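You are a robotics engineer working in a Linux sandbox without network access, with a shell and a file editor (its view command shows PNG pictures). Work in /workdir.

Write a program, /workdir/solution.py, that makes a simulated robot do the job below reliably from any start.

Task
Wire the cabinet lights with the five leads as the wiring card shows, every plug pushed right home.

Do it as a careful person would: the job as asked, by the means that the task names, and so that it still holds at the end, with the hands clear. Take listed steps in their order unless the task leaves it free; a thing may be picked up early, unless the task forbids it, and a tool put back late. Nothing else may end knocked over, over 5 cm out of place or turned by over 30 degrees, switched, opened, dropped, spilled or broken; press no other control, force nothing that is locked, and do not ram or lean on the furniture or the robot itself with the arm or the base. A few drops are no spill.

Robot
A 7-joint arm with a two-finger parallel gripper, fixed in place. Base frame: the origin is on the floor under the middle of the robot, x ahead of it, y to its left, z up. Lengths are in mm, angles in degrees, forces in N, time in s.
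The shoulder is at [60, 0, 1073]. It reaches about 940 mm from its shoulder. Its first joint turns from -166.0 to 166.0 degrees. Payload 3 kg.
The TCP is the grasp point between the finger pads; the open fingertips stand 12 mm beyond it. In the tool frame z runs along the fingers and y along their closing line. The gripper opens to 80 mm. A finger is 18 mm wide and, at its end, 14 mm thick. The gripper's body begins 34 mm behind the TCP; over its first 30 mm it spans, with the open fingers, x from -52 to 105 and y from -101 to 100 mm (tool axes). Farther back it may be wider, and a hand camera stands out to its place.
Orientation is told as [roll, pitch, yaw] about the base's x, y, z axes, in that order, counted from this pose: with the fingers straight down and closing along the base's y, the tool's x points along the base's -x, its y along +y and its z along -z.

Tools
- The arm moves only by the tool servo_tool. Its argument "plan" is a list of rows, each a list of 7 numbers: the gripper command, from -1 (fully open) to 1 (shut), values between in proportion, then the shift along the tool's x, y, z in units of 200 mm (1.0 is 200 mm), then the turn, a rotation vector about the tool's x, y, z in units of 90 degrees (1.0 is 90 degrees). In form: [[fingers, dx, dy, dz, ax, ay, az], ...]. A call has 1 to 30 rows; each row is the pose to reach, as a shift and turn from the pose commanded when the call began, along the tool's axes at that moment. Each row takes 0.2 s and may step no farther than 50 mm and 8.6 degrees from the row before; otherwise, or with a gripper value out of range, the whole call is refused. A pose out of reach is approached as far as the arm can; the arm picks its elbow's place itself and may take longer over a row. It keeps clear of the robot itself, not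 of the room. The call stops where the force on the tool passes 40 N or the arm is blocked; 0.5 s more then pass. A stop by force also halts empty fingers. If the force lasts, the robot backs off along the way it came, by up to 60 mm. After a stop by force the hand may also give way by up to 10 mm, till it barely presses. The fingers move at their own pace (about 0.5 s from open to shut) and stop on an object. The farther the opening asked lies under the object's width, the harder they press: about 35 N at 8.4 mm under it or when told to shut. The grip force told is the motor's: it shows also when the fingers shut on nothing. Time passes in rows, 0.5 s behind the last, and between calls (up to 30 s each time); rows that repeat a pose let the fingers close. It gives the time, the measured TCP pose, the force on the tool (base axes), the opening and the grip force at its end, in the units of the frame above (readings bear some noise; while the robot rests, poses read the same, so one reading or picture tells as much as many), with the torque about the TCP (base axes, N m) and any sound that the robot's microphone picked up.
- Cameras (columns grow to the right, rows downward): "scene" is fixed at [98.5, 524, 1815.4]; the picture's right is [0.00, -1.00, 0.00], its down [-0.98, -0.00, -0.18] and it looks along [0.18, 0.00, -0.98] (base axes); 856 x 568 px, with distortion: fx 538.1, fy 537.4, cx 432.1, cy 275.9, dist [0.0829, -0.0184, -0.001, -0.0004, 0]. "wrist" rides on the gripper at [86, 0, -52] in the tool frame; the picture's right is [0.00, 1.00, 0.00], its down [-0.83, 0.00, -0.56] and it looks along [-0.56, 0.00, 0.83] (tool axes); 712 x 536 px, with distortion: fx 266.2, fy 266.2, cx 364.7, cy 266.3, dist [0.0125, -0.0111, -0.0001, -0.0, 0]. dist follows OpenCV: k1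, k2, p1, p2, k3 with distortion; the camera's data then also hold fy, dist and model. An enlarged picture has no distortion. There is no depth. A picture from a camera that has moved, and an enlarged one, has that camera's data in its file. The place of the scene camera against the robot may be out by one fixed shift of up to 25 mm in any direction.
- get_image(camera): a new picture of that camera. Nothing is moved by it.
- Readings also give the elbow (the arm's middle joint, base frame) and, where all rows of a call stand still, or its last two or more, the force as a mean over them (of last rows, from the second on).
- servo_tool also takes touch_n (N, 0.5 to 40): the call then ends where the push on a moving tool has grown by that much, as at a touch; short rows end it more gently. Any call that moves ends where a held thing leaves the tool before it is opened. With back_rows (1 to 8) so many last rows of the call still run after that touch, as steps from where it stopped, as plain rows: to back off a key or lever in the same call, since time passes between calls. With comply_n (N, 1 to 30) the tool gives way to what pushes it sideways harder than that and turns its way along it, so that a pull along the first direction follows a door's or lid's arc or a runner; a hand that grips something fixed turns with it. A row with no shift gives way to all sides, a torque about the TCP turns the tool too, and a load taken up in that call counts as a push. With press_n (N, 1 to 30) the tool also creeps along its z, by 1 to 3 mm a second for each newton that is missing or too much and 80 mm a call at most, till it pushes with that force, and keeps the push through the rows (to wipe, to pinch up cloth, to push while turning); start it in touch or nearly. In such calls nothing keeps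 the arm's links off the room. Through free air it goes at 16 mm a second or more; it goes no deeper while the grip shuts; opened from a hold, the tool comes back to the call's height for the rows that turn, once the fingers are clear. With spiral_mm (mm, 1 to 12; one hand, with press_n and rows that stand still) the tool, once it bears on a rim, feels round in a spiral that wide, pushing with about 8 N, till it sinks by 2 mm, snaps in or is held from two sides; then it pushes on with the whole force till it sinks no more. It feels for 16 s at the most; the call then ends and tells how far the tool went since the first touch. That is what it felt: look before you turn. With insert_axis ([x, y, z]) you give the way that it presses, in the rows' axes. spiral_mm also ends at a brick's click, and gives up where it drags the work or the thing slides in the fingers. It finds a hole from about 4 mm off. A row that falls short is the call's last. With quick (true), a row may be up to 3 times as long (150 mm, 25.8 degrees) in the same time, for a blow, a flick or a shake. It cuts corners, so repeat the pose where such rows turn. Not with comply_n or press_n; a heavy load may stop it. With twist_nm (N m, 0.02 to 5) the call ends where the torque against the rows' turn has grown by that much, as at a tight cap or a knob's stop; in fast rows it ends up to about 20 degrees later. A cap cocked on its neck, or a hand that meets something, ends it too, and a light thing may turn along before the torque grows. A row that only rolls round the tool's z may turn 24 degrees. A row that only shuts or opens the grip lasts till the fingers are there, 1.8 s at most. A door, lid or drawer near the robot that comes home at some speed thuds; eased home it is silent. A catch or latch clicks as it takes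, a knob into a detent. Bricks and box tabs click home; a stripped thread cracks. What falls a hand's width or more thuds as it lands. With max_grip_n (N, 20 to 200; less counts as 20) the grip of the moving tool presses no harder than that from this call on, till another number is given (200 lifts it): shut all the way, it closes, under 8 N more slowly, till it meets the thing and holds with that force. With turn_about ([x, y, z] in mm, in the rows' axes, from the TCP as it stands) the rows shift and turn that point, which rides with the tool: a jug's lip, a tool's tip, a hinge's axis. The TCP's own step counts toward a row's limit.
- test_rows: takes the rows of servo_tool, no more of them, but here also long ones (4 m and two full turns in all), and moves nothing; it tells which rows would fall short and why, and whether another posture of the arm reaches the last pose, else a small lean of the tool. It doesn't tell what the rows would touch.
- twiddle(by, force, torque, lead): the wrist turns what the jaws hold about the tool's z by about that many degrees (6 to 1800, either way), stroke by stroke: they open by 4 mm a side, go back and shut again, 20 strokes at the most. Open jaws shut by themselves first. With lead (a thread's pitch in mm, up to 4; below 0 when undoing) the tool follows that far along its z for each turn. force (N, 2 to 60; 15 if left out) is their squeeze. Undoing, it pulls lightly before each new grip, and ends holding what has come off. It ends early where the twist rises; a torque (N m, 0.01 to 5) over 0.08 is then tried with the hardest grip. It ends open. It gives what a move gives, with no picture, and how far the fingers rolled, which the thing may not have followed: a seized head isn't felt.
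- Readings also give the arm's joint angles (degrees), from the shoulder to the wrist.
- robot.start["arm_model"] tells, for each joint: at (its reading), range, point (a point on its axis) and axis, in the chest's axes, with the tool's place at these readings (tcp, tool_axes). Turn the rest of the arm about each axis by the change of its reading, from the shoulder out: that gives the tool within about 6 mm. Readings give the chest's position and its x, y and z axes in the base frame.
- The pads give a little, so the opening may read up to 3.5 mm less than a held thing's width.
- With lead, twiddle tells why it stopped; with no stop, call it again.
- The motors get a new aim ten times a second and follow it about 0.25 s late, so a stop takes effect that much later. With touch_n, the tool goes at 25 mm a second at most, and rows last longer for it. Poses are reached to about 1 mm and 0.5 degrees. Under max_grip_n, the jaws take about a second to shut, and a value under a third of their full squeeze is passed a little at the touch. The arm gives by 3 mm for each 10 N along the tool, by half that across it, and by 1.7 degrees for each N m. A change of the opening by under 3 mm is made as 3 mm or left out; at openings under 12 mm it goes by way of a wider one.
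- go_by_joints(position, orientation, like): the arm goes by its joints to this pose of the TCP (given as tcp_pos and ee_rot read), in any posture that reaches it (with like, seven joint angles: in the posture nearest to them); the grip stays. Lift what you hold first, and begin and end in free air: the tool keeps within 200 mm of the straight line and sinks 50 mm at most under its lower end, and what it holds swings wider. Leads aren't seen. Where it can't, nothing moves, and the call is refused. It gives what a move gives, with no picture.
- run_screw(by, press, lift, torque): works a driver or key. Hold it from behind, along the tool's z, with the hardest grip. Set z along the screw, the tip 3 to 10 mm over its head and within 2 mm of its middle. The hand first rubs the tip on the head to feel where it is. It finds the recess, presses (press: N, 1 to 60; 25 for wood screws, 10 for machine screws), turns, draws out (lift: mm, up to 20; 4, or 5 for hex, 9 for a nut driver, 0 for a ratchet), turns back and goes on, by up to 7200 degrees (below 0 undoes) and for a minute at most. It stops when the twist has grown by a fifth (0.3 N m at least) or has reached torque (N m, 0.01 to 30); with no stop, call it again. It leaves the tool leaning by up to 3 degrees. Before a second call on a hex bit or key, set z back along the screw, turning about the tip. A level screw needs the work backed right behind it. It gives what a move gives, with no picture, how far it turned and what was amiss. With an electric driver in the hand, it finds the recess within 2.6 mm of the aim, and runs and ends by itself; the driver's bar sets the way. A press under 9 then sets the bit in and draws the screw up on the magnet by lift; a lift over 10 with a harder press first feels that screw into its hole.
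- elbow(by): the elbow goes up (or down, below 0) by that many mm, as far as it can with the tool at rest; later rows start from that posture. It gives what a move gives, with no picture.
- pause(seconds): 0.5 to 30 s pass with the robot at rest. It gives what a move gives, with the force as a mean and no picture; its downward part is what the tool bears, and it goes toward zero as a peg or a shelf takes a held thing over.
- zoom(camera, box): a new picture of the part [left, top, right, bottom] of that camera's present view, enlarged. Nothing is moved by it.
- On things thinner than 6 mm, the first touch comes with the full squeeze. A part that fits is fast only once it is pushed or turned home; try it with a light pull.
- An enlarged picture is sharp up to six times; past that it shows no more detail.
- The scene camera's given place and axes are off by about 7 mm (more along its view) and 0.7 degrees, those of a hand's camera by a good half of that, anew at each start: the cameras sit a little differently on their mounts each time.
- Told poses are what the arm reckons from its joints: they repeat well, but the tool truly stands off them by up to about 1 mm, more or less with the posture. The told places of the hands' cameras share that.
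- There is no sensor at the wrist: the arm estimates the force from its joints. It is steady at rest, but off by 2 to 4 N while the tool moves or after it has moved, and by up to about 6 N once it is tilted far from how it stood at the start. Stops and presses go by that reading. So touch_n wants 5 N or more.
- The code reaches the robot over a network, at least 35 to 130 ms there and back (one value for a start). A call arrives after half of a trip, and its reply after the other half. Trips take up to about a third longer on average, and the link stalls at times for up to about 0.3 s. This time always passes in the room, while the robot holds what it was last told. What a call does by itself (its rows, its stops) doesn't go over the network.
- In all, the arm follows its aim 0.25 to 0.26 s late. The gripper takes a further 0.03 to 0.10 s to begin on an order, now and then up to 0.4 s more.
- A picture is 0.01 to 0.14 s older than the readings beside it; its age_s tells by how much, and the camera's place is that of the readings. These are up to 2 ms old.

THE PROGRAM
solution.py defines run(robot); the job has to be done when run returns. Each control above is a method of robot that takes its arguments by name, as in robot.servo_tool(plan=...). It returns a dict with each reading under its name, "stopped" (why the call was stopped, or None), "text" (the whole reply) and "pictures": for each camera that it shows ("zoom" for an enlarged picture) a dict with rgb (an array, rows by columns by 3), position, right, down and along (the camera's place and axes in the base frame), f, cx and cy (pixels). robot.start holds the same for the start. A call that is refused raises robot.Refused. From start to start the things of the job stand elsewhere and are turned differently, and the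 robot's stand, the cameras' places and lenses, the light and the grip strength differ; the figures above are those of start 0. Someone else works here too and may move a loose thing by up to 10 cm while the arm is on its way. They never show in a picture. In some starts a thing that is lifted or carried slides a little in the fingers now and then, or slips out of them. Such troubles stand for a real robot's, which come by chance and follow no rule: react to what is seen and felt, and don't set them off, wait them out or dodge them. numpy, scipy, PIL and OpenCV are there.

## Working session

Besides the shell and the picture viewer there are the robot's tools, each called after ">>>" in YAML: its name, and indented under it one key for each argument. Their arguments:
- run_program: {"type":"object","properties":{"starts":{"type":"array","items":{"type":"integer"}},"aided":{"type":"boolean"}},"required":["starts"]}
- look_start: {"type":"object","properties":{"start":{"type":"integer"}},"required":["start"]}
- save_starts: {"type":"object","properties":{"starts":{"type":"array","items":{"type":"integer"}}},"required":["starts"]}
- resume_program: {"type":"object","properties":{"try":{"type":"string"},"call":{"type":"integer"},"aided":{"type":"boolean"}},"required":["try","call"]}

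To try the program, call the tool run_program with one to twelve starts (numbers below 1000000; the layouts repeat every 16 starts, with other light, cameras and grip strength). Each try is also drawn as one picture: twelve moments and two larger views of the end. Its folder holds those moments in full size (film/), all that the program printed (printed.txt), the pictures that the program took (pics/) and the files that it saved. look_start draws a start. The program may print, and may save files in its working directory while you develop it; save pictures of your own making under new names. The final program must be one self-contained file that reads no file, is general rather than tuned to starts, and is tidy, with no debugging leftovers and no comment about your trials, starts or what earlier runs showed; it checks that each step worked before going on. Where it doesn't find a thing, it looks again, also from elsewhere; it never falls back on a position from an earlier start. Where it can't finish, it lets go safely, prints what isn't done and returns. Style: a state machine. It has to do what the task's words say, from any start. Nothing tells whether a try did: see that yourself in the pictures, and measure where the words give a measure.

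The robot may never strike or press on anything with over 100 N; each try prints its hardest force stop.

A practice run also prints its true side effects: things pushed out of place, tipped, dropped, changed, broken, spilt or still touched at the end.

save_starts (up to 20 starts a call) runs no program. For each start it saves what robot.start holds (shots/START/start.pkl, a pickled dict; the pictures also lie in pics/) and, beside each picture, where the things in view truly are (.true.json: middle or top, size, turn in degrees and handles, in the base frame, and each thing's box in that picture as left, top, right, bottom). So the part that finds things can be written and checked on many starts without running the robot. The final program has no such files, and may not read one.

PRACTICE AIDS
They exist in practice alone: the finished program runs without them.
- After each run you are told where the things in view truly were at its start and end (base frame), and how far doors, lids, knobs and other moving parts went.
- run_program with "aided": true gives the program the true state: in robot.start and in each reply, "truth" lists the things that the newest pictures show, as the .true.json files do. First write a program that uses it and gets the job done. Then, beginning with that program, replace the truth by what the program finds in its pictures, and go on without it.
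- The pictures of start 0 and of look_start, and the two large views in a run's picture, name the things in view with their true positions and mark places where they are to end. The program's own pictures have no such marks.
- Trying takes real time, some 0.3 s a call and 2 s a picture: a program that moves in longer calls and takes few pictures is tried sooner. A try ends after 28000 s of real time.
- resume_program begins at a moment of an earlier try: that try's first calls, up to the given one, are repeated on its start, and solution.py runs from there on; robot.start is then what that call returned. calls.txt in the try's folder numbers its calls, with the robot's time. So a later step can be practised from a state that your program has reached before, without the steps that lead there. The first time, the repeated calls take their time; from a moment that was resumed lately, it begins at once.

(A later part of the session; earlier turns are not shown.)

```bash
cd /workdir && cat src/30_plugs.py; sed -n 222,262p runs/023_start190008/log.txt | cut -c1-260; tail -30 runs/023_start190008/log.txt | cut -c1-220; cat dev/hook.py
```

```text
# -------------------------------------------------------------------------------------- plugs

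# A plug's frame: the origin is the middle of its body, x points out along the pin.
BODY_HALF = np.array([13.0, 7.0, 7.0])
PIN_TIP = np.array([23.0, 0.0, 0.0])
TAIL = np.array([-23.0, 0.0, 0.0])
CABLE_RADIUS = 1.7


def _rings(*rings):
    angles = np.arange(16) * np.pi / 8
    return np.concatenate([np.c_[np.full(16, x), r * np.cos(angles), r * np.sin(angles)] for x, r in rings])


def _rounded_box(half, radius):
    octant = np.array([unit(np.array(v, float)) for v in itertools.product(range(5), repeat=3) if sum(v) == 4])
    return np.concatenate([(half - radius + radius * octant) * sign for sign in itertools.product((-1, 1), repeat=3)])


BODY = _rounded_box(BODY_HALF, 2.9)
SLEEVE = _rings((-13.0, 4.5), (-23.0, 2.85))
PIN = _rings((13.0, 2.75), (21.5, 2.75), (23.0, 1.6))
STUB = _rings((-23.0, CABLE_RADIUS), (-29.0, CABLE_RADIUS))


class Plug:
    def __init__(self, colour, middle, axes, score=0.0, socket=None):
        self.colour, self.middle, self.axes = colour, np.array(middle, float), axes
        self.score, self.socket = score, socket

    def point(self, local):
        return self.middle + np.asarray(local, float) @ self.axes.T

    @property
    def yaw(self):
        return heading(self.axes[:, 0])

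    @property
    def dip(self):
        return -math.degrees(math.asin(np.clip(self.axes[2, 0], -1, 1)))

    @property
    def breadth(self):
        """How wide the body is from above; more than its side where it stands on an edge."""
        return np.ptp(self.point(BODY) @ level(self.yaw + 90.0))

    def moved(self, shift, spin):
        """Shifted, and turned about its middle; both are given in its own axes."""
        return Plug(self.colour, self.point(shift), self.axes @ turn(spin), self.score, self.socket)

    def same_as(self, other, within=5.0):
        return (self.colour == other.colour and np.linalg.norm(self.middle - other.middle) < within
                and self.axes[:, 0] @ other.axes[:, 0] > 0.9)


def strength(rgb, colour):
    """A measure that is high on a lead of this colour and drops at its edge."""
    red, green, blue = np.moveaxis(rgb.astype(np.float32), -1, 0)
    if colour == 'red':
        return (red - green) / (red + green + 25)
    if colour == 'blue':
        return (blue - red) / (blue + red + 25)
    return np.log((red + green + blue + 3 * np.minimum(np.minimum(red, green), blue)) / 6 + 12)


def paint(mask, pixels, value=1):
    """Fills the convex hull of the pixels."""
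    hull = cv2.convexHull(np.round(np.clip(pixels, -2e4, 2e4) * 16).astype(np.int32))
    cv2.fillConvexPoly(mask, hull, value, shift=4)
    return mask


def disc(radius):
    return cv2.getStructuringElement(cv2.MORPH_ELLIPSE, (2 * round(radius) + 1,) * 2)


def outline(view, plug, spacing=0.8):
    """Points of the plug, in its own frame, that make its outline in a view, with the outward normals."""
    scale = view.mm_per_pixel(plug.middle)
    hulls = []
    for part in (BODY, SLEEVE, PIN, STUB):
        pixels = view.project(plug.point(part))
        order = cv2.convexHull(pixels.astype(np.float32), returnPoints=False)[:, 0]
        sides = np.roll(pixels[order], -1, 0) - pixels[order]
        lengths = np.linalg.norm(sides, axis=1) + 1e-9
        hulls.append((part[order], pixels[order], np.c_[sides[:, 1], -sides[:, 0]] / lengths[:, None], lengths))
    points, normals = [], []
    for k, (corners, pixels, outward, lengths) in enumerate(hulls[:2]):
        ends = np.r_[0, np.cumsum(lengths)]
        at = np.arange(spacing / 2, ends[-1] * scale, spacing) / scale
        side = np.minimum(np.searchsorted(ends, at) - 1, len(lengths) - 1)
        share = ((at - ends[side]) / lengths[side])[:, None]
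        following = (side + 1) % len(lengths)
        here = pixels[side] + share * (pixels[following] - pixels[side])
        free = np.ones(len(at), bool)
        for j, (_, others, their_outward, _) in enumerate(hulls):
            if j != k and (j != 2 or plug.colour == 'white'):
                free &= np.max(((here[:, None] - others) * their_outward).sum(2), axis=1) * scale > 0.4
        points.append((corners[side] + share * (corners[following] - corners[side]))[free])
        normals.append(outward[side][free])
    return np.concatenate(points), np.concatenate(normals)


class Edges:
    """The slopes of one colour's strength in a view. Shaded, a white plug may be darker than the table at its tail."""

    def __init__(self, view, colour, near, shaded=False):
        self.view = view
        self.reversed = 0.7 if shaded and colour == 'white' else 0.0
        self.scale = view.mm_per_pixel(near)
        image = strength(cv2.GaussianBlur(view.rgb.astype(np.float32), (0, 0), max(0.7, 0.12 / self.scale)), colour)
        self.image = image.astype(np.float32)
        self.full = 0.16 if colour != 'white' else 0.1 if shaded else 0.2

    def drop(self, pixels, normals, across=0.35):
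        """How much the strength drops outward over these pixels; 1 is a clear edge."""
        half = normals * max(across / self.scale, 1.2)
        inner, outer = (cv2.remap(self.image, *np.moveaxis((pixels + side * half).astype(np.float32), -1, 0),
                                  cv2.INTER_LINEAR, borderMode=cv2.BORDER_REPLICATE) for side in (-1, 1))
        return (inner - outer) / self.full * self.view.inside(pixels, 3)

    def find(self, pixels, normals, reach):
        """For each pixel the best edge along its normal: how many mm out, and how clear it is."""
        offsets = np.linspace(-reach, reach, 61)
        drops = self.drop(pixels[:, None] + normals[:, None] * (offsets / self.scale)[:, None], normals[:, None])
        clear = np.maximum(drops, -self.reversed * (normals[:, 1:] < 0.5) * drops)
        best = np.argmax(clear / (1 + 0.35 * clear) * np.exp(-0.7 * (offsets / reach) ** 2), axis=1)
        return offsets[best], np.minimum(clear[np.arange(len(best)), best], 1)


def fit_plug(edges, plug, spread, reaches, shown=None):
    """Moves a plug until its outline lies on the edges in the views.

    spread tells how far it may be off: mm along its axes and degrees about them. shown picks the
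    outline's points that nothing hides. The score is the share of the outline that lies on an edge.
    """
    x = np.zeros(6)
    spread = np.array(spread, float)
    for reach in reaches:
        now = plug.moved(x[:3], x[3:])
        slopes, misses, weights = [], [], []
        for edge in edges:
            points, normals = outline(edge.view, now)
            keep = edge.view.inside(edge.view.project(now.point(points)), 3)
            if shown is not None:
                keep &= shown(now.point(points))
            if keep.sum() < 8:
                continue
            points, normals = points[keep], normals[keep]
            pixels = edge.view.project(now.point(points))
            miss, clear = edge.find(pixels, normals, reach)
            nudged = [plug.moved(*np.split(x + 0.05 * change, 2)).point(points) for change in np.eye(6)]
            slopes.append(((edge.view.project(np.array(nudged)) - pixels) * normals).sum(2).T * edge.scale / 0.05)
            misses.append(miss)
            weights.append(clear)
        if not slopes:
            return Plug(plug.colour, plug.middle, plug.axes, 0.0)
        slopes, misses, weights = np.concatenate(slopes), np.concatenate(misses), np.concatenate(weights)
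        change = np.zeros(6)
        for _ in range(6):
            left = misses - slopes @ change
            trust = weights / (1 + (left / (0.22 * reach)) ** 2) ** 2 / 0.3 ** 2
            change = np.linalg.solve((slopes.T * trust) @ slopes + np.diag(spread ** -2),
                                     (slopes.T * trust) @ misses - x / spread ** 2)
        x += change
    fitted = plug.moved(x[:3], x[3:])
    fitted.score = float(np.mean(weights * (abs(misses - slopes @ change) < 0.35)))
    return fitted


def fit_loose(edges, plug):
    """A loose plug as ever closer views show it: flat on the table, unless it fits clearly better raised or rolled."""
    reaches = (2.5, 2, 1.5, 1, 0.7)
    flat = fit_plug(edges[-1:], plug, (3, 3, 0.05, 0.5, 0.3, 6), reaches)
    free = fit_plug(edges[:1], plug, (2, 2, 2, 8, 6, 6), reaches)
    free = fit_plug(edges, free, (3, 3, 4, 15, 10, 6), reaches)
    free.score = fit_plug(edges[-1:], free, (1, 1, 1, 3, 3, 3), (0.7,)).score
    return free if free.score > flat.score + 0.08 else flat


class Map:
    """Views from one place, levelled into one picture of the table, with each colour's leads as 0 to 1."""

    def __init__(self, views, board, low, high, step):
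        self.board, self.step = board, step
        xs, ys = np.arange(low[0], high[0], step), np.arange(high[1], low[1], -step)
        grid = plane_grid(board.world([0, 0, TABLE_Z + 2.0]), board.axes[:, 0], board.axes[:, 1], xs, ys)
        eye = board.local(views[0].eye)
        rgb = np.zeros(grid.shape, np.float32)
        self.view = View(dict(rgb=rgb, position=views[0].eye, right=board.axes[:, 0], down=-board.axes[:, 1], along=-UP,
                              f=(views[0].eye[2] - grid[0, 0, 2]) / step,
                              cx=(eye[0] - low[0]) / step, cy=(high[1] - eye[1]) / step))
        covered = np.zeros(grid.shape[:2], np.uint8)
        for box in [BOARD_BOX] + MODULE_BOXES:
            paint(covered, self.view.project(board.world(box_corners(box))))
        covered = ndimage.binary_dilation(covered, iterations=max(1, round(1.5 / step)))
        self.leads = {colour: np.zeros(covered.shape, np.float32) for colour in ('red', 'blue', 'white')}
        self.ridges = np.zeros(covered.shape, np.float32)
        depth = np.zeros(covered.shape)
        for view in views:
            colours, seen = view.resample(grid)
            seen &= ~self._behind_fingers(view, grid)
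            inward = ndimage.distance_transform_edt(np.pad(seen, 1))[1:-1, 1:-1]
            use, depth = inward > depth, np.maximum(inward, depth)
            if not (seen & ~covered).any():
                continue
            colours = cv2.GaussianBlur(colours, (0, 0), 0.6)
            rgb[use] = colours[use]
            above = {colour: self._above_table(strength(colours, colour), seen & ~covered) for colour in self.leads}
            for colour in ('red', 'blue'):
                self.leads[colour][use] = np.clip((above[colour] - 0.06) / 0.2, 0, 1)[use]
            self.leads['white'][use] = np.clip((above['white'] - 0.03) / 0.22, 0, 1)[use]
            thin = cv2.morphologyEx(above['white'], cv2.MORPH_TOPHAT, disc(4.0 / step))
            self.ridges[use] = np.clip((thin - 0.06) / 0.22, 0, 1)[use]
        self.hidden = covered | (depth == 0)
        for image in (self.leads['white'], self.ridges):
            image *= 1 - np.maximum(self.leads['red'], self.leads['blue'])
        for image in (*self.leads.values(), self.ridges):
            image[self.hidden] = 0

    @staticmethod
    def _behind_fingers(view, grid):
        c = (grid - view.eye) @ view.axes.T
        return c[..., 1] > 0.30 * c[..., 2]

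    def _above_table(self, image, table):
        """The image less its local median over the open table."""
        skip = max(1, round(2.0 / self.step))
        coarse, known = image[::skip, ::skip], table[::skip, ::skip]
        middle = float(np.median(image[table]))
        coarse = np.clip((coarse - middle) * 128 + 128.5, 0, 255).astype(np.uint8)
        rough = cv2.medianBlur(np.where(known, coarse, 128).astype(np.uint8), 27)
        nearest = ndimage.distance_transform_edt(~known, return_distances=False, return_indices=True)
        ground = cv2.medianBlur(np.where(known, coarse, rough[tuple(nearest)]), 27).astype(np.float32)
        return image - middle - (cv2.resize(ground, image.shape[::-1], interpolation=cv2.INTER_LINEAR) - 128) / 128

    def place(self, pixels, height):
        rays = self.view.rays(pixels)
        return self.view.eye + rays * ((height - self.view.eye[2]) / rays[..., 2])[..., None]

    def shape_of(self, plug, parts=(BODY, SLEEVE, PIN)):
        mask = np.zeros(self.hidden.shape, np.uint8)
        for part in parts:
            paint(mask, self.view.project(plug.point(part)))
        return mask > 0

    def shows(self, plug):
        """Whether the map has the plug's colour where the plug should be, or can't tell."""
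        shape = self.shape_of(plug, (BODY, SLEEVE)) & ~self.hidden
        return not shape.any() or self.leads[plug.colour][shape].mean() > 0.4

    def _template(self, plug, centre, half):
        """What the map should show of a plug about the pixel centre, and how much each pixel counts."""
        def drawn(*parts):
            mask = np.zeros((6 * half + 3,) * 2, np.uint8)
            for part in parts:
                paint(mask, (self.view.project(plug.point(part)) - centre + half) * 3 + 1, 255)
            return cv2.resize(mask, (2 * half + 1,) * 2, interpolation=cv2.INTER_AREA).astype(np.float32) / 255

        solid, pin = drawn(BODY, SLEEVE, STUB), drawn(PIN)
        body = drawn(BODY)
        near = ndimage.distance_transform_edt(np.maximum(drawn(BODY, SLEEVE), pin) < 0.5) * self.step < 4.0
        weight = (near | (solid > 0.5)) * (1.6 - 0.9 * body) * np.where(solid > 0.1, 1.0, 0.6)
        if plug.colour == 'white':
            solid = np.maximum(solid, 0.35 * pin)
        return solid, (weight / weight.sum()).astype(np.float32)

    def _match(self, colour, seed, yaws):
        """For each heading, the plug near the pixel seed that fits the map best."""
        half, slack = round(44 / self.step), round(10 / self.step)
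        size = 2 * (half + slack) + 1
        image = cv2.getRectSubPix(self.leads[colour], (size, size), seed)
        shown = cv2.getRectSubPix((~self.hidden).astype(np.float32), (size, size), seed)
        height = self.board.table + BODY_HALF[2]
        centre = np.array(seed)
        plugs = []
        for yaw in yaws:
            wanted, weight = self._template(Plug(colour, self.place(centre, height), frame(yaw)), centre, half)

            def total(values, kernel):
                return cv2.matchTemplate(values, kernel, cv2.TM_CCORR)

            misfit = (total(image * image, weight) - 2 * total(image, weight * wanted)
                      + total(shown, weight * wanted ** 2) + 0.25 * total(1 - shown, weight))
            row, col = np.unravel_index(misfit.argmin(), misfit.shape)
            plugs.append(Plug(colour, self.place(centre + [col - slack, row - slack], height), frame(yaw),
                              1 - float(misfit[row, col]) / 0.3))
        return plugs

    def plugs(self, colour, known=(), most=8):
        """The plugs lying about, each as its two best readings: one for either way round."""
        mask = self.leads[colour] > 0.5
        for plug in known:
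            mask &= ~ndimage.binary_dilation(self.shape_of(plug), iterations=round(2 / self.step))
        mask = ndimage.binary_closing(mask, iterations=max(1, round(1 / self.step)))
        found = []
        for _ in range(most + 6):
            depth = ndimage.distance_transform_edt(mask) * self.step
            if depth.max() < 4.5 or len(found) == most:
                break
            row, col = np.unravel_index(cv2.GaussianBlur(depth, (0, 0), 1.5 / self.step).argmax(), depth.shape)
            seed = (float(col), float(row))
            best = max(self._match(colour, seed, range(0, 360, 15)), key=lambda plug: plug.score)
            seed = tuple(self.view.project(best.middle))
            pair = sorted((max(self._match(colour, seed, best.yaw + flip + np.arange(-12, 13, 4)), key=lambda plug: plug.score)
                           for flip in (0, 180)), key=lambda plug: -plug.score)
            shape = self.shape_of(pair[0], (BODY,))
            if pair[0].score > 0.35 and (mask & shape).sum() > 0.5 * shape.sum():
                found.append(pair)
                mask &= ~ndimage.binary_dilation(self.shape_of(pair[0]), iterations=max(1, round(1 / self.step)))
            mask[np.hypot(*np.ogrid[-row:mask.shape[0] - row, -col:mask.shape[1] - col]) * self.step < 5] = False
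        return found

#220 t=390 [69.0, 44.0, 1.0, 94.0, -2.0, 44.0, 26.0] survey
   lead c3 L177 r[0.0, -13.0, 0.0] h90 d-0 s1.00 [driver OUT] | r[65.4, -172.0, -26.0] h-26 d0 s0.86
#224 t=394 choose
   step r[65.4, -172.0, -26.0] h-26 d0 s0.86 -> dimmer IN [] c0.0
#224 t=394 approach
   plug r[66.2, -171.6, -26.0] h-25 d0 s1.00
#230 t=406 [58.0, 25.0, 11.0, 133.0, -12.0, 23.0, -199.0] pick
   shut 13.3 31.2 [2.4, -0.1, 0.8] t 409.6
   width 13.3 yaw 279 lean [0.0, 0.0, 0.0]
#233 t=410 carry
#235 t=421 align
   held [-1.0, 0.0, 9.5] tip[-24.0, 0.0, 9.5] rot[0.0, 0.0, 0.0] s1.00 seen [-1.8, 0.8, 9.7] tip[-24.8, 0.5, 10.1] rot[-0.0, 1.0, -1.0] s0.94
   width 13.3 F [-0.1, 1.3, 0.3] roll 0 hole [0.0, 0.0, 0.0]
#236 t=421 [90.0, 44.0, -26.0, 106.0, 31.0, 37.0, -0.0] enter
      #238 stopped=stopped in row 5: touch heard=None F=[0.4, -0.9, -0.1] w=13.3
   depth -2.3 False F [0.9, -0.4, -0.1] MISSED 
#238 t=424 back_out
#240 t=427 align
   held [-1.8, 0.8, 9.7] tip[-24.8, 0.5, 10.1] rot[-0.0, 1.0, -1.0] s0.94 seen [-2.6, 1.2, 10.3] tip[-25.6, 1.2, 10.3] rot[-0.0, 0.0, 0.0] s0.94
   width 13.3 F [1.7, 1.8, -0.9] roll 0 hole [0.0, 0.0, 0.0]
#241 t=427 [90.0, 43.0, -26.0, 107.0, 30.0, 36.0, -0.0] enter
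      #243 stopped=stopped in row 7: touch heard=None F=[0.4, -0.9, -0.3] w=13.3
      #244 stopped=stopped in row 3: it sank and bears again, or is held from two sides heard=None F=[1.1, -0.9, -1.0] w=13.3
   depth 3.9 False F [1.4, 0.1, -1.0]  
#244 t=437 push
      #245 stopped=stopped in row 11: touch heard=snap F=[1.2, -0.7, -0.9] w=13.3
   depth 8.7 True F [1.5, -0.5, 0.4]  
#246 t=440 release
   gap dimmer IN 4.7
#249 t=444 [88.0, 43.0, -27.0, 102.0, 26.0, 42.0, 3.0] survey
#254 t=448 choose
#254 t=448 inspect
   gap driver OUT 3.1
   gap dimmer IN 3.3
#257 t=454 choose
   REPAIR press_again driver OUT
#257 t=454 press_again
   shut 13.3 31.0 [3.4, -3.0, 0.6] t 459.9
#262 t=460 push
      #263 stopped=stopped in row 8: touch heard=None F=[1.4, -1.7, 1.6] w=13.3
   depth 10.6 False F [1.4, 0.3, 0.8]  NOCLICK
#906 t=1315 choose
   REPAIR press_again light C
#906 t=1315 press_again
   shut 13.3 30.9 [1.6, -1.9, 1.9] t 1321.8
#911 t=1322 push
      #912 stopped=stopped in row 8: touch heard=None F=[3.0, -2.8, 1.2] w=13.3
   depth 9.0 False F [2.6, 3.1, -0.5]  NOCLICK
#914 t=1328 release
   gap light C 1.1
#917 t=1332 [3.0, 44.0, 22.0, 96.0, -22.0, 45.0, -9.0] survey
#921 t=1336 choose
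#921 t=1336 inspect
   gap driver OUT -1.3
   gap dimmer IN -0.9
#924 t=1341 choose
#924 t=1341 inspect
   gap dimmer OUT -0.8
   gap splitter IN -0.6
#927 t=1344 choose
#927 t=1344 inspect
   gap splitter B 0.2
   gap splitter C 0.2
   gap splitter A -0.1
#930 t=1346 choose
#930 t=1346 inspect
   gap light B 0.8
   gap light A 0.6
#933 t=1350 choose
#933 t=1350 finish
#933 t=1350 recover


# ======== development log (not part of the final program)
import pickle, time, traceback
_LOG = open('log.txt', 'w', buffering=1)
def _log(*a): print(*a, file=_LOG)
def _r(v, n=1): return None if v is None else np.round(np.asarray(v, float), n).tolist()
def _pl(job, p): return f"{p.colour[0]}{_r(job.board.local(p.middle))} h{wrap(p.yaw - job.board.yaw + 90):.0f} d{p.dip:.0f} s{p.score:.2f}" + (f" [{p.socket}]" if p.socket else '')
def _hd(p): return f"{_r(p.middle)} tip{_r(p.point(PIN_TIP))} rot{_r(turn_between(FINGERS_DOWN, p.axes), 0)} s{p.score:.2f}"
class _Robot:
    def __init__(self, robot):
        self._r, self.start, self.Refused, self.n, self.clock, self.looks = robot, robot.start, robot.Refused, 0, 0, []
    def __getattr__(self, name):
        def call(**kw):
            self.n += 1
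            r = getattr(self._r, name)(**kw)
            self.clock = r.get('clock', self.clock)
            if name == 'go_by_joints': _log('   UNTWIST', r['joint angles'], r['tcp_pos'], kw)
            if r.get('stopped') or r.get('heard') or 'spiral_mm' in kw:
                _log(f"      #{self.n} stopped={str(r.get('stopped')).replace('the force on the tool changed by as much as was asked', 'touch').split('; the commanded')[0][:200]} heard={r.get('heard')} F={r.get('wrist_force')} w={r.get('gripper_width')}")
            return r
        return call
def _spy(name, show):
    inner = globals()[name]
    def f(*a, **k):
        r = inner(*a, **k); _log('   ' + show(r, *a)); return r
    globals()[name] = f
_spy('fit_held', lambda r, v, held, pose: f'held {_hd(held)} seen {_hd(r)}' + ' SLID' * bool(abs((r.point(PIN_TIP) - held.point(PIN_TIP))[2]) > 1.6 or abs((r.point(PIN_TIP) - held.point(PIN_TIP))[0]) > 2.2 or r.score < 0.7))
_spy('seat_gap', lambda r, v, b, p: f'gap {p.socket} {_r(r)}')
_shut = Job.shut
def _shut2(self, *a, **k):
    try: _shut(self, *a, **k)
    finally: _log('   shut', self.arm.width, self.arm.reply['finger_force'], self.arm.reply['wrist_force'], 't', self.robot.clock)
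Job.shut = _shut2
_spy('spot_cable', lambda r, v, c, p, yaw: f'cable {r and (_r(r[0] - p), r[1] - yaw)}')
_spy('spot_board', lambda r, *a: f'rough {r[0] and (_r(r[0].origin, 0), r[0].yaw)} {r[1]:.2f}')
_spy('adjust', lambda r, *a: f'board {_r(r[0].origin)} {r[0].yaw:.1f} fix {_r(r[1])} miss {r[2]:.2f}')
_look = Arm.look
def _look2(self, points):
    v = _look(self, points); self.robot.looks.append(v.picture); return v
Arm.look = _look2
def _wrap(name):
    inner = getattr(Job, name)
    def state(self):
        t, rb = time.process_time(), self.robot
        rb.looks = []
        _log(f"#{rb.n} t={rb.clock:.0f} {name}" if name not in ('survey', 'pick', 'enter') else f"#{rb.n} t={rb.clock:.0f} {_r(self.arm.reply['joint angles'], 0)} {name}")
        nxt = None
        try:
            nxt = inner(self)
            return nxt
        except Exception as e:
            _log('   TROUBLE', name, repr(e)[:260])
            if not isinstance(e, Trouble): _log(traceback.format_exc())
            raise
        finally:
            try: _after(self, name, getattr(nxt, '__name__', None))
            except Exception: _log(traceback.format_exc())
            if time.process_time() - t > 8: _log(f'   cpu {time.process_time() - t:.1f}')
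    state.__name__ = name
    setattr(Job, name, state)
def _dump(job, name, **more):
    d = dict(name=name, n=job.robot.n, board=(job.board.origin, job.board.yaw), fix=job.arm.fix, seated={k: p.colour for k, p in job.seated.items()},
             pics=[{k: (cv2.imencode('.jpg', v, [1, 97])[1] if k == 'rgb' else v) for k, v in p.items()} for p in job.robot.looks],
             pose=vars(job.arm.measured()), socket=job.socket, **more)
    pickle.dump(d, open(f'{job.robot.n:04d}_{name}.pkl', 'wb'))
def _after(job, name, nxt):
    V = lambda p: p and dict(vars(p))
    if name == 'survey' and job.robot.looks:
        if len(job.robot.looks) > 2: _log('   RELOOK', len(job.robot.looks) // 2)
        for l in job.leads:
            if l.loose or l.cost > 25: _log(f'   lead c{l.cost:.0f} L{3 * len(l.cable)}', ' | '.join(_pl(job, p) for p in l.plugs))
        _dump(job, name, leads=[([V(p) for p in l.plugs], l.cable, l.cost) for l in job.leads])
    if name == 'choose' and nxt == 'approach': _log('   step' if job.socket else '   TUG by plug ' + str(_r(job.plan.route, 0)), _pl(job, job.plug), '->', job.socket, _r(job.plan.route[2:-1]), f'c{job.plan.cost:.1f}')
    if name == 'choose' and nxt == 'tug': _log('   TUG', job.plan.lead.colour, _r(job.plan.route, 0), f'c{job.plan.cost:.1f}')
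    if name == 'stuck': _log('   REPAIR stuck ->', nxt, nxt == 'unplug' and job.plan and _r(job.plan.route, 0))
    if name == 'choose' and nxt in ('press_again', 'unplug'): _log('   REPAIR', nxt, job.socket)
    if name == 'approach':
        _log('   plug', _pl(job, job.plug))
        _dump(job, name, plug=V(job.plug), route=job.plan.route)
    if name == 'pick':
        _log('   width', job.arm.width, 'yaw', round(job.arm.aim.yaw), 'lean', _r(job.arm.aim.lean, 0)); _dump(job, name)
    if name == 'align':
        _log('   width', job.arm.width, 'F', _r(np.array(job.arm.reply['wrist_force']) @ job.board.axes), 'roll', job.roll, 'hole', _r((job.hole - job.board.socket(job.socket)) @ job.board.axes))
        _dump(job, name, held=V(job.held))
    if name in ('enter', 'push') and job.held: _log('   depth', _r(job.depth()), job.clicked, 'F', _r(np.array(job.arm.reply['wrist_force']) @ job.board.axes), 'MISSED' * (nxt == 'back_out'), 'NOCLICK' * (name == 'push' and not job.clicked))
    if name in ('release', 'inspect', 'tug'): _dump(job, name)
for _n in 'find_board find_sockets survey inspect choose stuck approach pick carry align enter push release back_out press_again unplug haul tug recover finish'.split(): _wrap(_n)
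_print = print
def print(*a, **k):
    if k: _print(*a, **k)
    else: _log('   SAID', *a)
def run(robot):
    t = time.time()
    job = Job(_Robot(robot))
    job.run()
    _print('seated', len(job.seated), 'surveys', job.tries['survey'], 'recover', job.tries['recover'], 'real', round(time.time() - t))
```

```bash
cd /workdir && ls runs/023_start190008 | head -150 | tr '\n' ' '; echo; cat runs/023_start190008/printed.txt; sed -n 1,24p runs/023_start190008/log.txt | cut -c1-240; echo ...; sed -n 186,224p runs/023_start190008/log.txt | cut -c1-260
```

```text
0022_survey.pkl 0027_approach.pkl 0030_pick.pkl 0032_align.pkl 0039_release.pkl 0044_survey.pkl 0049_approach.pkl 0052_pick.pkl 0054_align.pkl 0061_release.pkl 0065_survey.pkl 0070_approach.pkl 0073_pick.pkl 0076_align.pkl 0083_release.pkl 0087_survey.pkl 0092_approach.pkl 0095_pick.pkl 0097_align.pkl 0104_release.pkl 0108_survey.pkl 0113_approach.pkl 0116_pick.pkl 0118_align.pkl 0125_release.pkl 0129_survey.pkl 0134_approach.pkl 0137_pick.pkl 0139_align.pkl 0146_release.pkl 0150_survey.pkl 0155_approach.pkl 0158_pick.pkl 0160_align.pkl 0167_release.pkl 0172_survey.pkl 0177_approach.pkl 0180_pick.pkl 0182_align.pkl 0189_release.pkl 0193_survey.pkl 0198_approach.pkl 0198_pick.pkl 0203_survey.pkl 0208_approach.pkl 0211_pick.pkl 0213_align.pkl 0220_release.pkl 0224_survey.pkl 0230_approach.pkl 0233_pick.pkl 0236_align.pkl 0241_align.pkl 0249_release.pkl 0254_survey.pkl 0257_inspect.pkl 0268_release.pkl 0272_survey.pkl 0283_release.pkl 0287_survey.pkl 0298_release.pkl 0302_survey.pkl 0313_release.pkl 0317_survey.pkl 0320_inspect.pkl 0331_release.pkl 0335_survey.pkl 0338_inspect.pkl 0349_release.pkl 0353_survey.pkl 0356_inspect.pkl 0359_inspect.pkl 0370_release.pkl 0375_survey.pkl 0378_inspect.pkl 0389_release.pkl 0393_survey.pkl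 0396_inspect.pkl 0407_release.pkl 0411_survey.pkl 0414_inspect.pkl 0425_release.pkl 0429_survey.pkl 0432_inspect.pkl 0435_inspect.pkl 0446_release.pkl 0450_survey.pkl 0453_inspect.pkl 0456_inspect.pkl 0467_release.pkl 0471_survey.pkl 0474_inspect.pkl 0477_inspect.pkl 0480_inspect.pkl 0491_release.pkl 0495_survey.pkl 0498_inspect.pkl 0501_inspect.pkl 0512_release.pkl 0516_survey.pkl 0519_inspect.pkl 0522_inspect.pkl 0533_release.pkl 0537_survey.pkl 0540_inspect.pkl 0543_inspect.pkl 0554_release.pkl 0558_survey.pkl 0561_inspect.pkl 0564_inspect.pkl 0567_inspect.pkl 0578_release.pkl 0583_survey.pkl 0586_inspect.pkl 0589_inspect.pkl 0592_inspect.pkl 0603_release.pkl 0608_survey.pkl 0611_inspect.pkl 0614_inspect.pkl 0617_inspect.pkl 0628_release.pkl 0632_survey.pkl 0635_inspect.pkl 0638_inspect.pkl 0641_inspect.pkl 0652_release.pkl 0656_survey.pkl 0659_inspect.pkl 0662_inspect.pkl 0665_inspect.pkl 0676_release.pkl 0680_survey.pkl 0683_inspect.pkl 0686_inspect.pkl 0689_inspect.pkl 0692_inspect.pkl 0703_release.pkl 0708_survey.pkl 0712_inspect.pkl 0715_inspect.pkl 0718_inspect.pkl 0729_release.pkl 0733_survey.pkl 0736_inspect.pkl 0739_inspect.pkl 0742_inspect.pkl 0753_release.pkl 0758_survey.pkl 0761_inspect.pkl 
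seated 10 surveys 42 recover 1 real 1722
#0 t=0 find_board
   rough ([311.0, 642.0, 773.0], 45.0) 1.01
   rough ([303.0, 658.0, 773.0], 45.0) 0.90
#2 t=5 find_sockets
   board [304.2, 654.9, 772.3] 45.3 fix [4.4, -1.3, -1.4, 0.6, 0.2, 0.1] miss 0.40
#18 t=26 [-4.0, 34.0, 35.0, 115.0, -25.0, 36.0, -37.0] survey
   lead c3 L168 r[-101.9, -180.9, -26.0] h-4 d0 s0.85 | r[-97.9, -123.5, -26.0] h-4 d0 s0.85
   lead c4 L174 b[144.5, -190.8, -26.0] h-0 d0 s0.86 | b[141.5, -132.4, -26.0] h4 d0 s0.86
   lead c4 L315 w[462.1, -128.5, -26.0] h34 d0 s0.88 | w[430.4, -80.0, -26.0] h34 d0 s0.88
   lead c5 L324 w[696.6, -24.6, -26.0] h34 d0 s0.87 | w[666.9, 24.9, -26.0] h34 d0 s0.83
   lead c5 L315 w[228.6, -76.0, -26.0] h-4 d0 s0.84 | w[223.7, -134.4, -26.0] h-4 d0 s0.86
#22 t=30 choose
   step w[462.1, -128.5, -26.0] h34 d0 s0.88 -> light B [[395.0, -190.0, 1.0]] c17.7
#22 t=30 approach
   plug w[461.5, -131.5, -26.0] h32 d0 s1.00
#27 t=44 [2.0, 29.0, 22.0, 129.0, -24.0, 26.0, 55.0] pick
   shut 13.3 31.0 [1.6, 0.0, -1.5] t 47.6
   width 13.3 yaw -12 lean [0.0, 0.0, 0.0]
#30 t=48 carry
#31 t=60 align
   held [-1.1, -0.0, 8.9] tip[-24.1, 0.0, 8.9] rot[0.0, -0.0, 0.0] s1.00 seen [-1.6, 1.0, 9.6] tip[-24.6, 0.9, 8.9] rot[0.0, -2.0, -0.0] s0.91
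   width 13.3 F [-0.1, -0.5, -0.1] roll 0 hole [0.7, -0.0, 0.7]
#32 t=60 [-1.0, 44.0, 30.0, 108.0, -35.0, 38.0, 5.0] enter
      #34 stopped=stopped in row 8: touch heard=None F=[-0.9, -1.6, 0.5] w=13.3
...
      #185 stopped=None heard=snap F=[-19.8, -22.7, 5.9] w=13.3
   depth 10.2 True F [0.0, 2.7, -2.1]  
#186 t=336 release
   gap splitter IN 1.1
#189 t=340 [47.0, 36.0, 7.0, 109.0, -6.0, 37.0, 12.0] survey
   lead c4 L171 r[-101.8, -181.9, -26.0] h-4 d0 s0.85 | r[-97.9, -123.5, -26.0] h-4 d0 s0.84
#193 t=343 choose
   step r[-97.9, -123.5, -26.0] h-4 d0 s0.84 -> driver OUT [[-70.0, -115.0, 1.0]] c4.4
#193 t=343 approach
   plug r[-91.4, -124.3, -32.5] h-4 d-7 s0.98
#198 t=351 [92.0, 39.0, -10.0, 106.0, 12.0, 36.0, 110.0] pick
   TROUBLE pick Trouble('there is no room for the fingers')
   width 28.1 yaw -36 lean [0.0, 0.0, 0.0]
   SAID pick: there is no room for the fingers
#198 t=351 recover
#198 t=351 [92.0, 39.0, -10.0, 106.0, 12.0, 36.0, 110.0] survey
   lead c4 L168 r[-100.9, -181.9, -26.0] h-4 d0 s0.86 | r[-97.9, -123.5, -26.0] h-4 d0 s0.82
#203 t=357 choose
   step r[-97.9, -123.5, -26.0] h-4 d0 s0.82 -> driver OUT [[-70.0, -115.0, 1.0]] c4.4
#203 t=357 approach
   plug r[-94.3, -124.9, -28.6] h-4 d2 s1.00
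#208 t=365 [92.0, 40.0, -10.0, 106.0, 11.0, 36.0, 111.0] pick
   shut 13.3 31.0 [0.4, -1.5, -0.1] t 368.6
   width 13.3 yaw -36 lean [0.0, 0.0, 0.0]
#211 t=369 carry
#212 t=379 align
   held [-1.1, -0.0, 9.4] tip[-24.1, 0.0, 10.4] rot[0.0, 2.0, 0.0] s1.00 seen [-1.6, 1.0, 10.0] tip[-24.6, 1.0, 10.0] rot[-0.0, 0.0, -0.0] s0.88
   width 13.3 F [1.8, 1.0, 0.5] roll 0 hole [0.0, 0.0, 0.0]
#213 t=379 [71.0, 43.0, 0.0, 102.0, -2.0, 33.0, 28.0] enter
      #215 stopped=stopped in row 8: touch heard=None F=[0.3, 0.9, -0.4] w=13.3
   depth 3.7 False F [-0.4, 0.9, -0.4]  
#215 t=383 push
      #216 stopped=stopped in row 11: touch heard=snap F=[-0.4, 0.1, 0.1] w=13.3
   depth 10.0 True F [2.7, -1.4, -1.0]  
#217 t=386 release
   gap driver OUT 0.9
#220 t=390 [69.0, 44.0, 1.0, 94.0, -2.0, 44.0, 26.0] survey
   lead c3 L177 r[0.0, -13.0, 0.0] h90 d-0 s1.00 [driver OUT] | r[65.4, -172.0, -26.0] h-26 d0 s0.86
#224 t=394 choose
```

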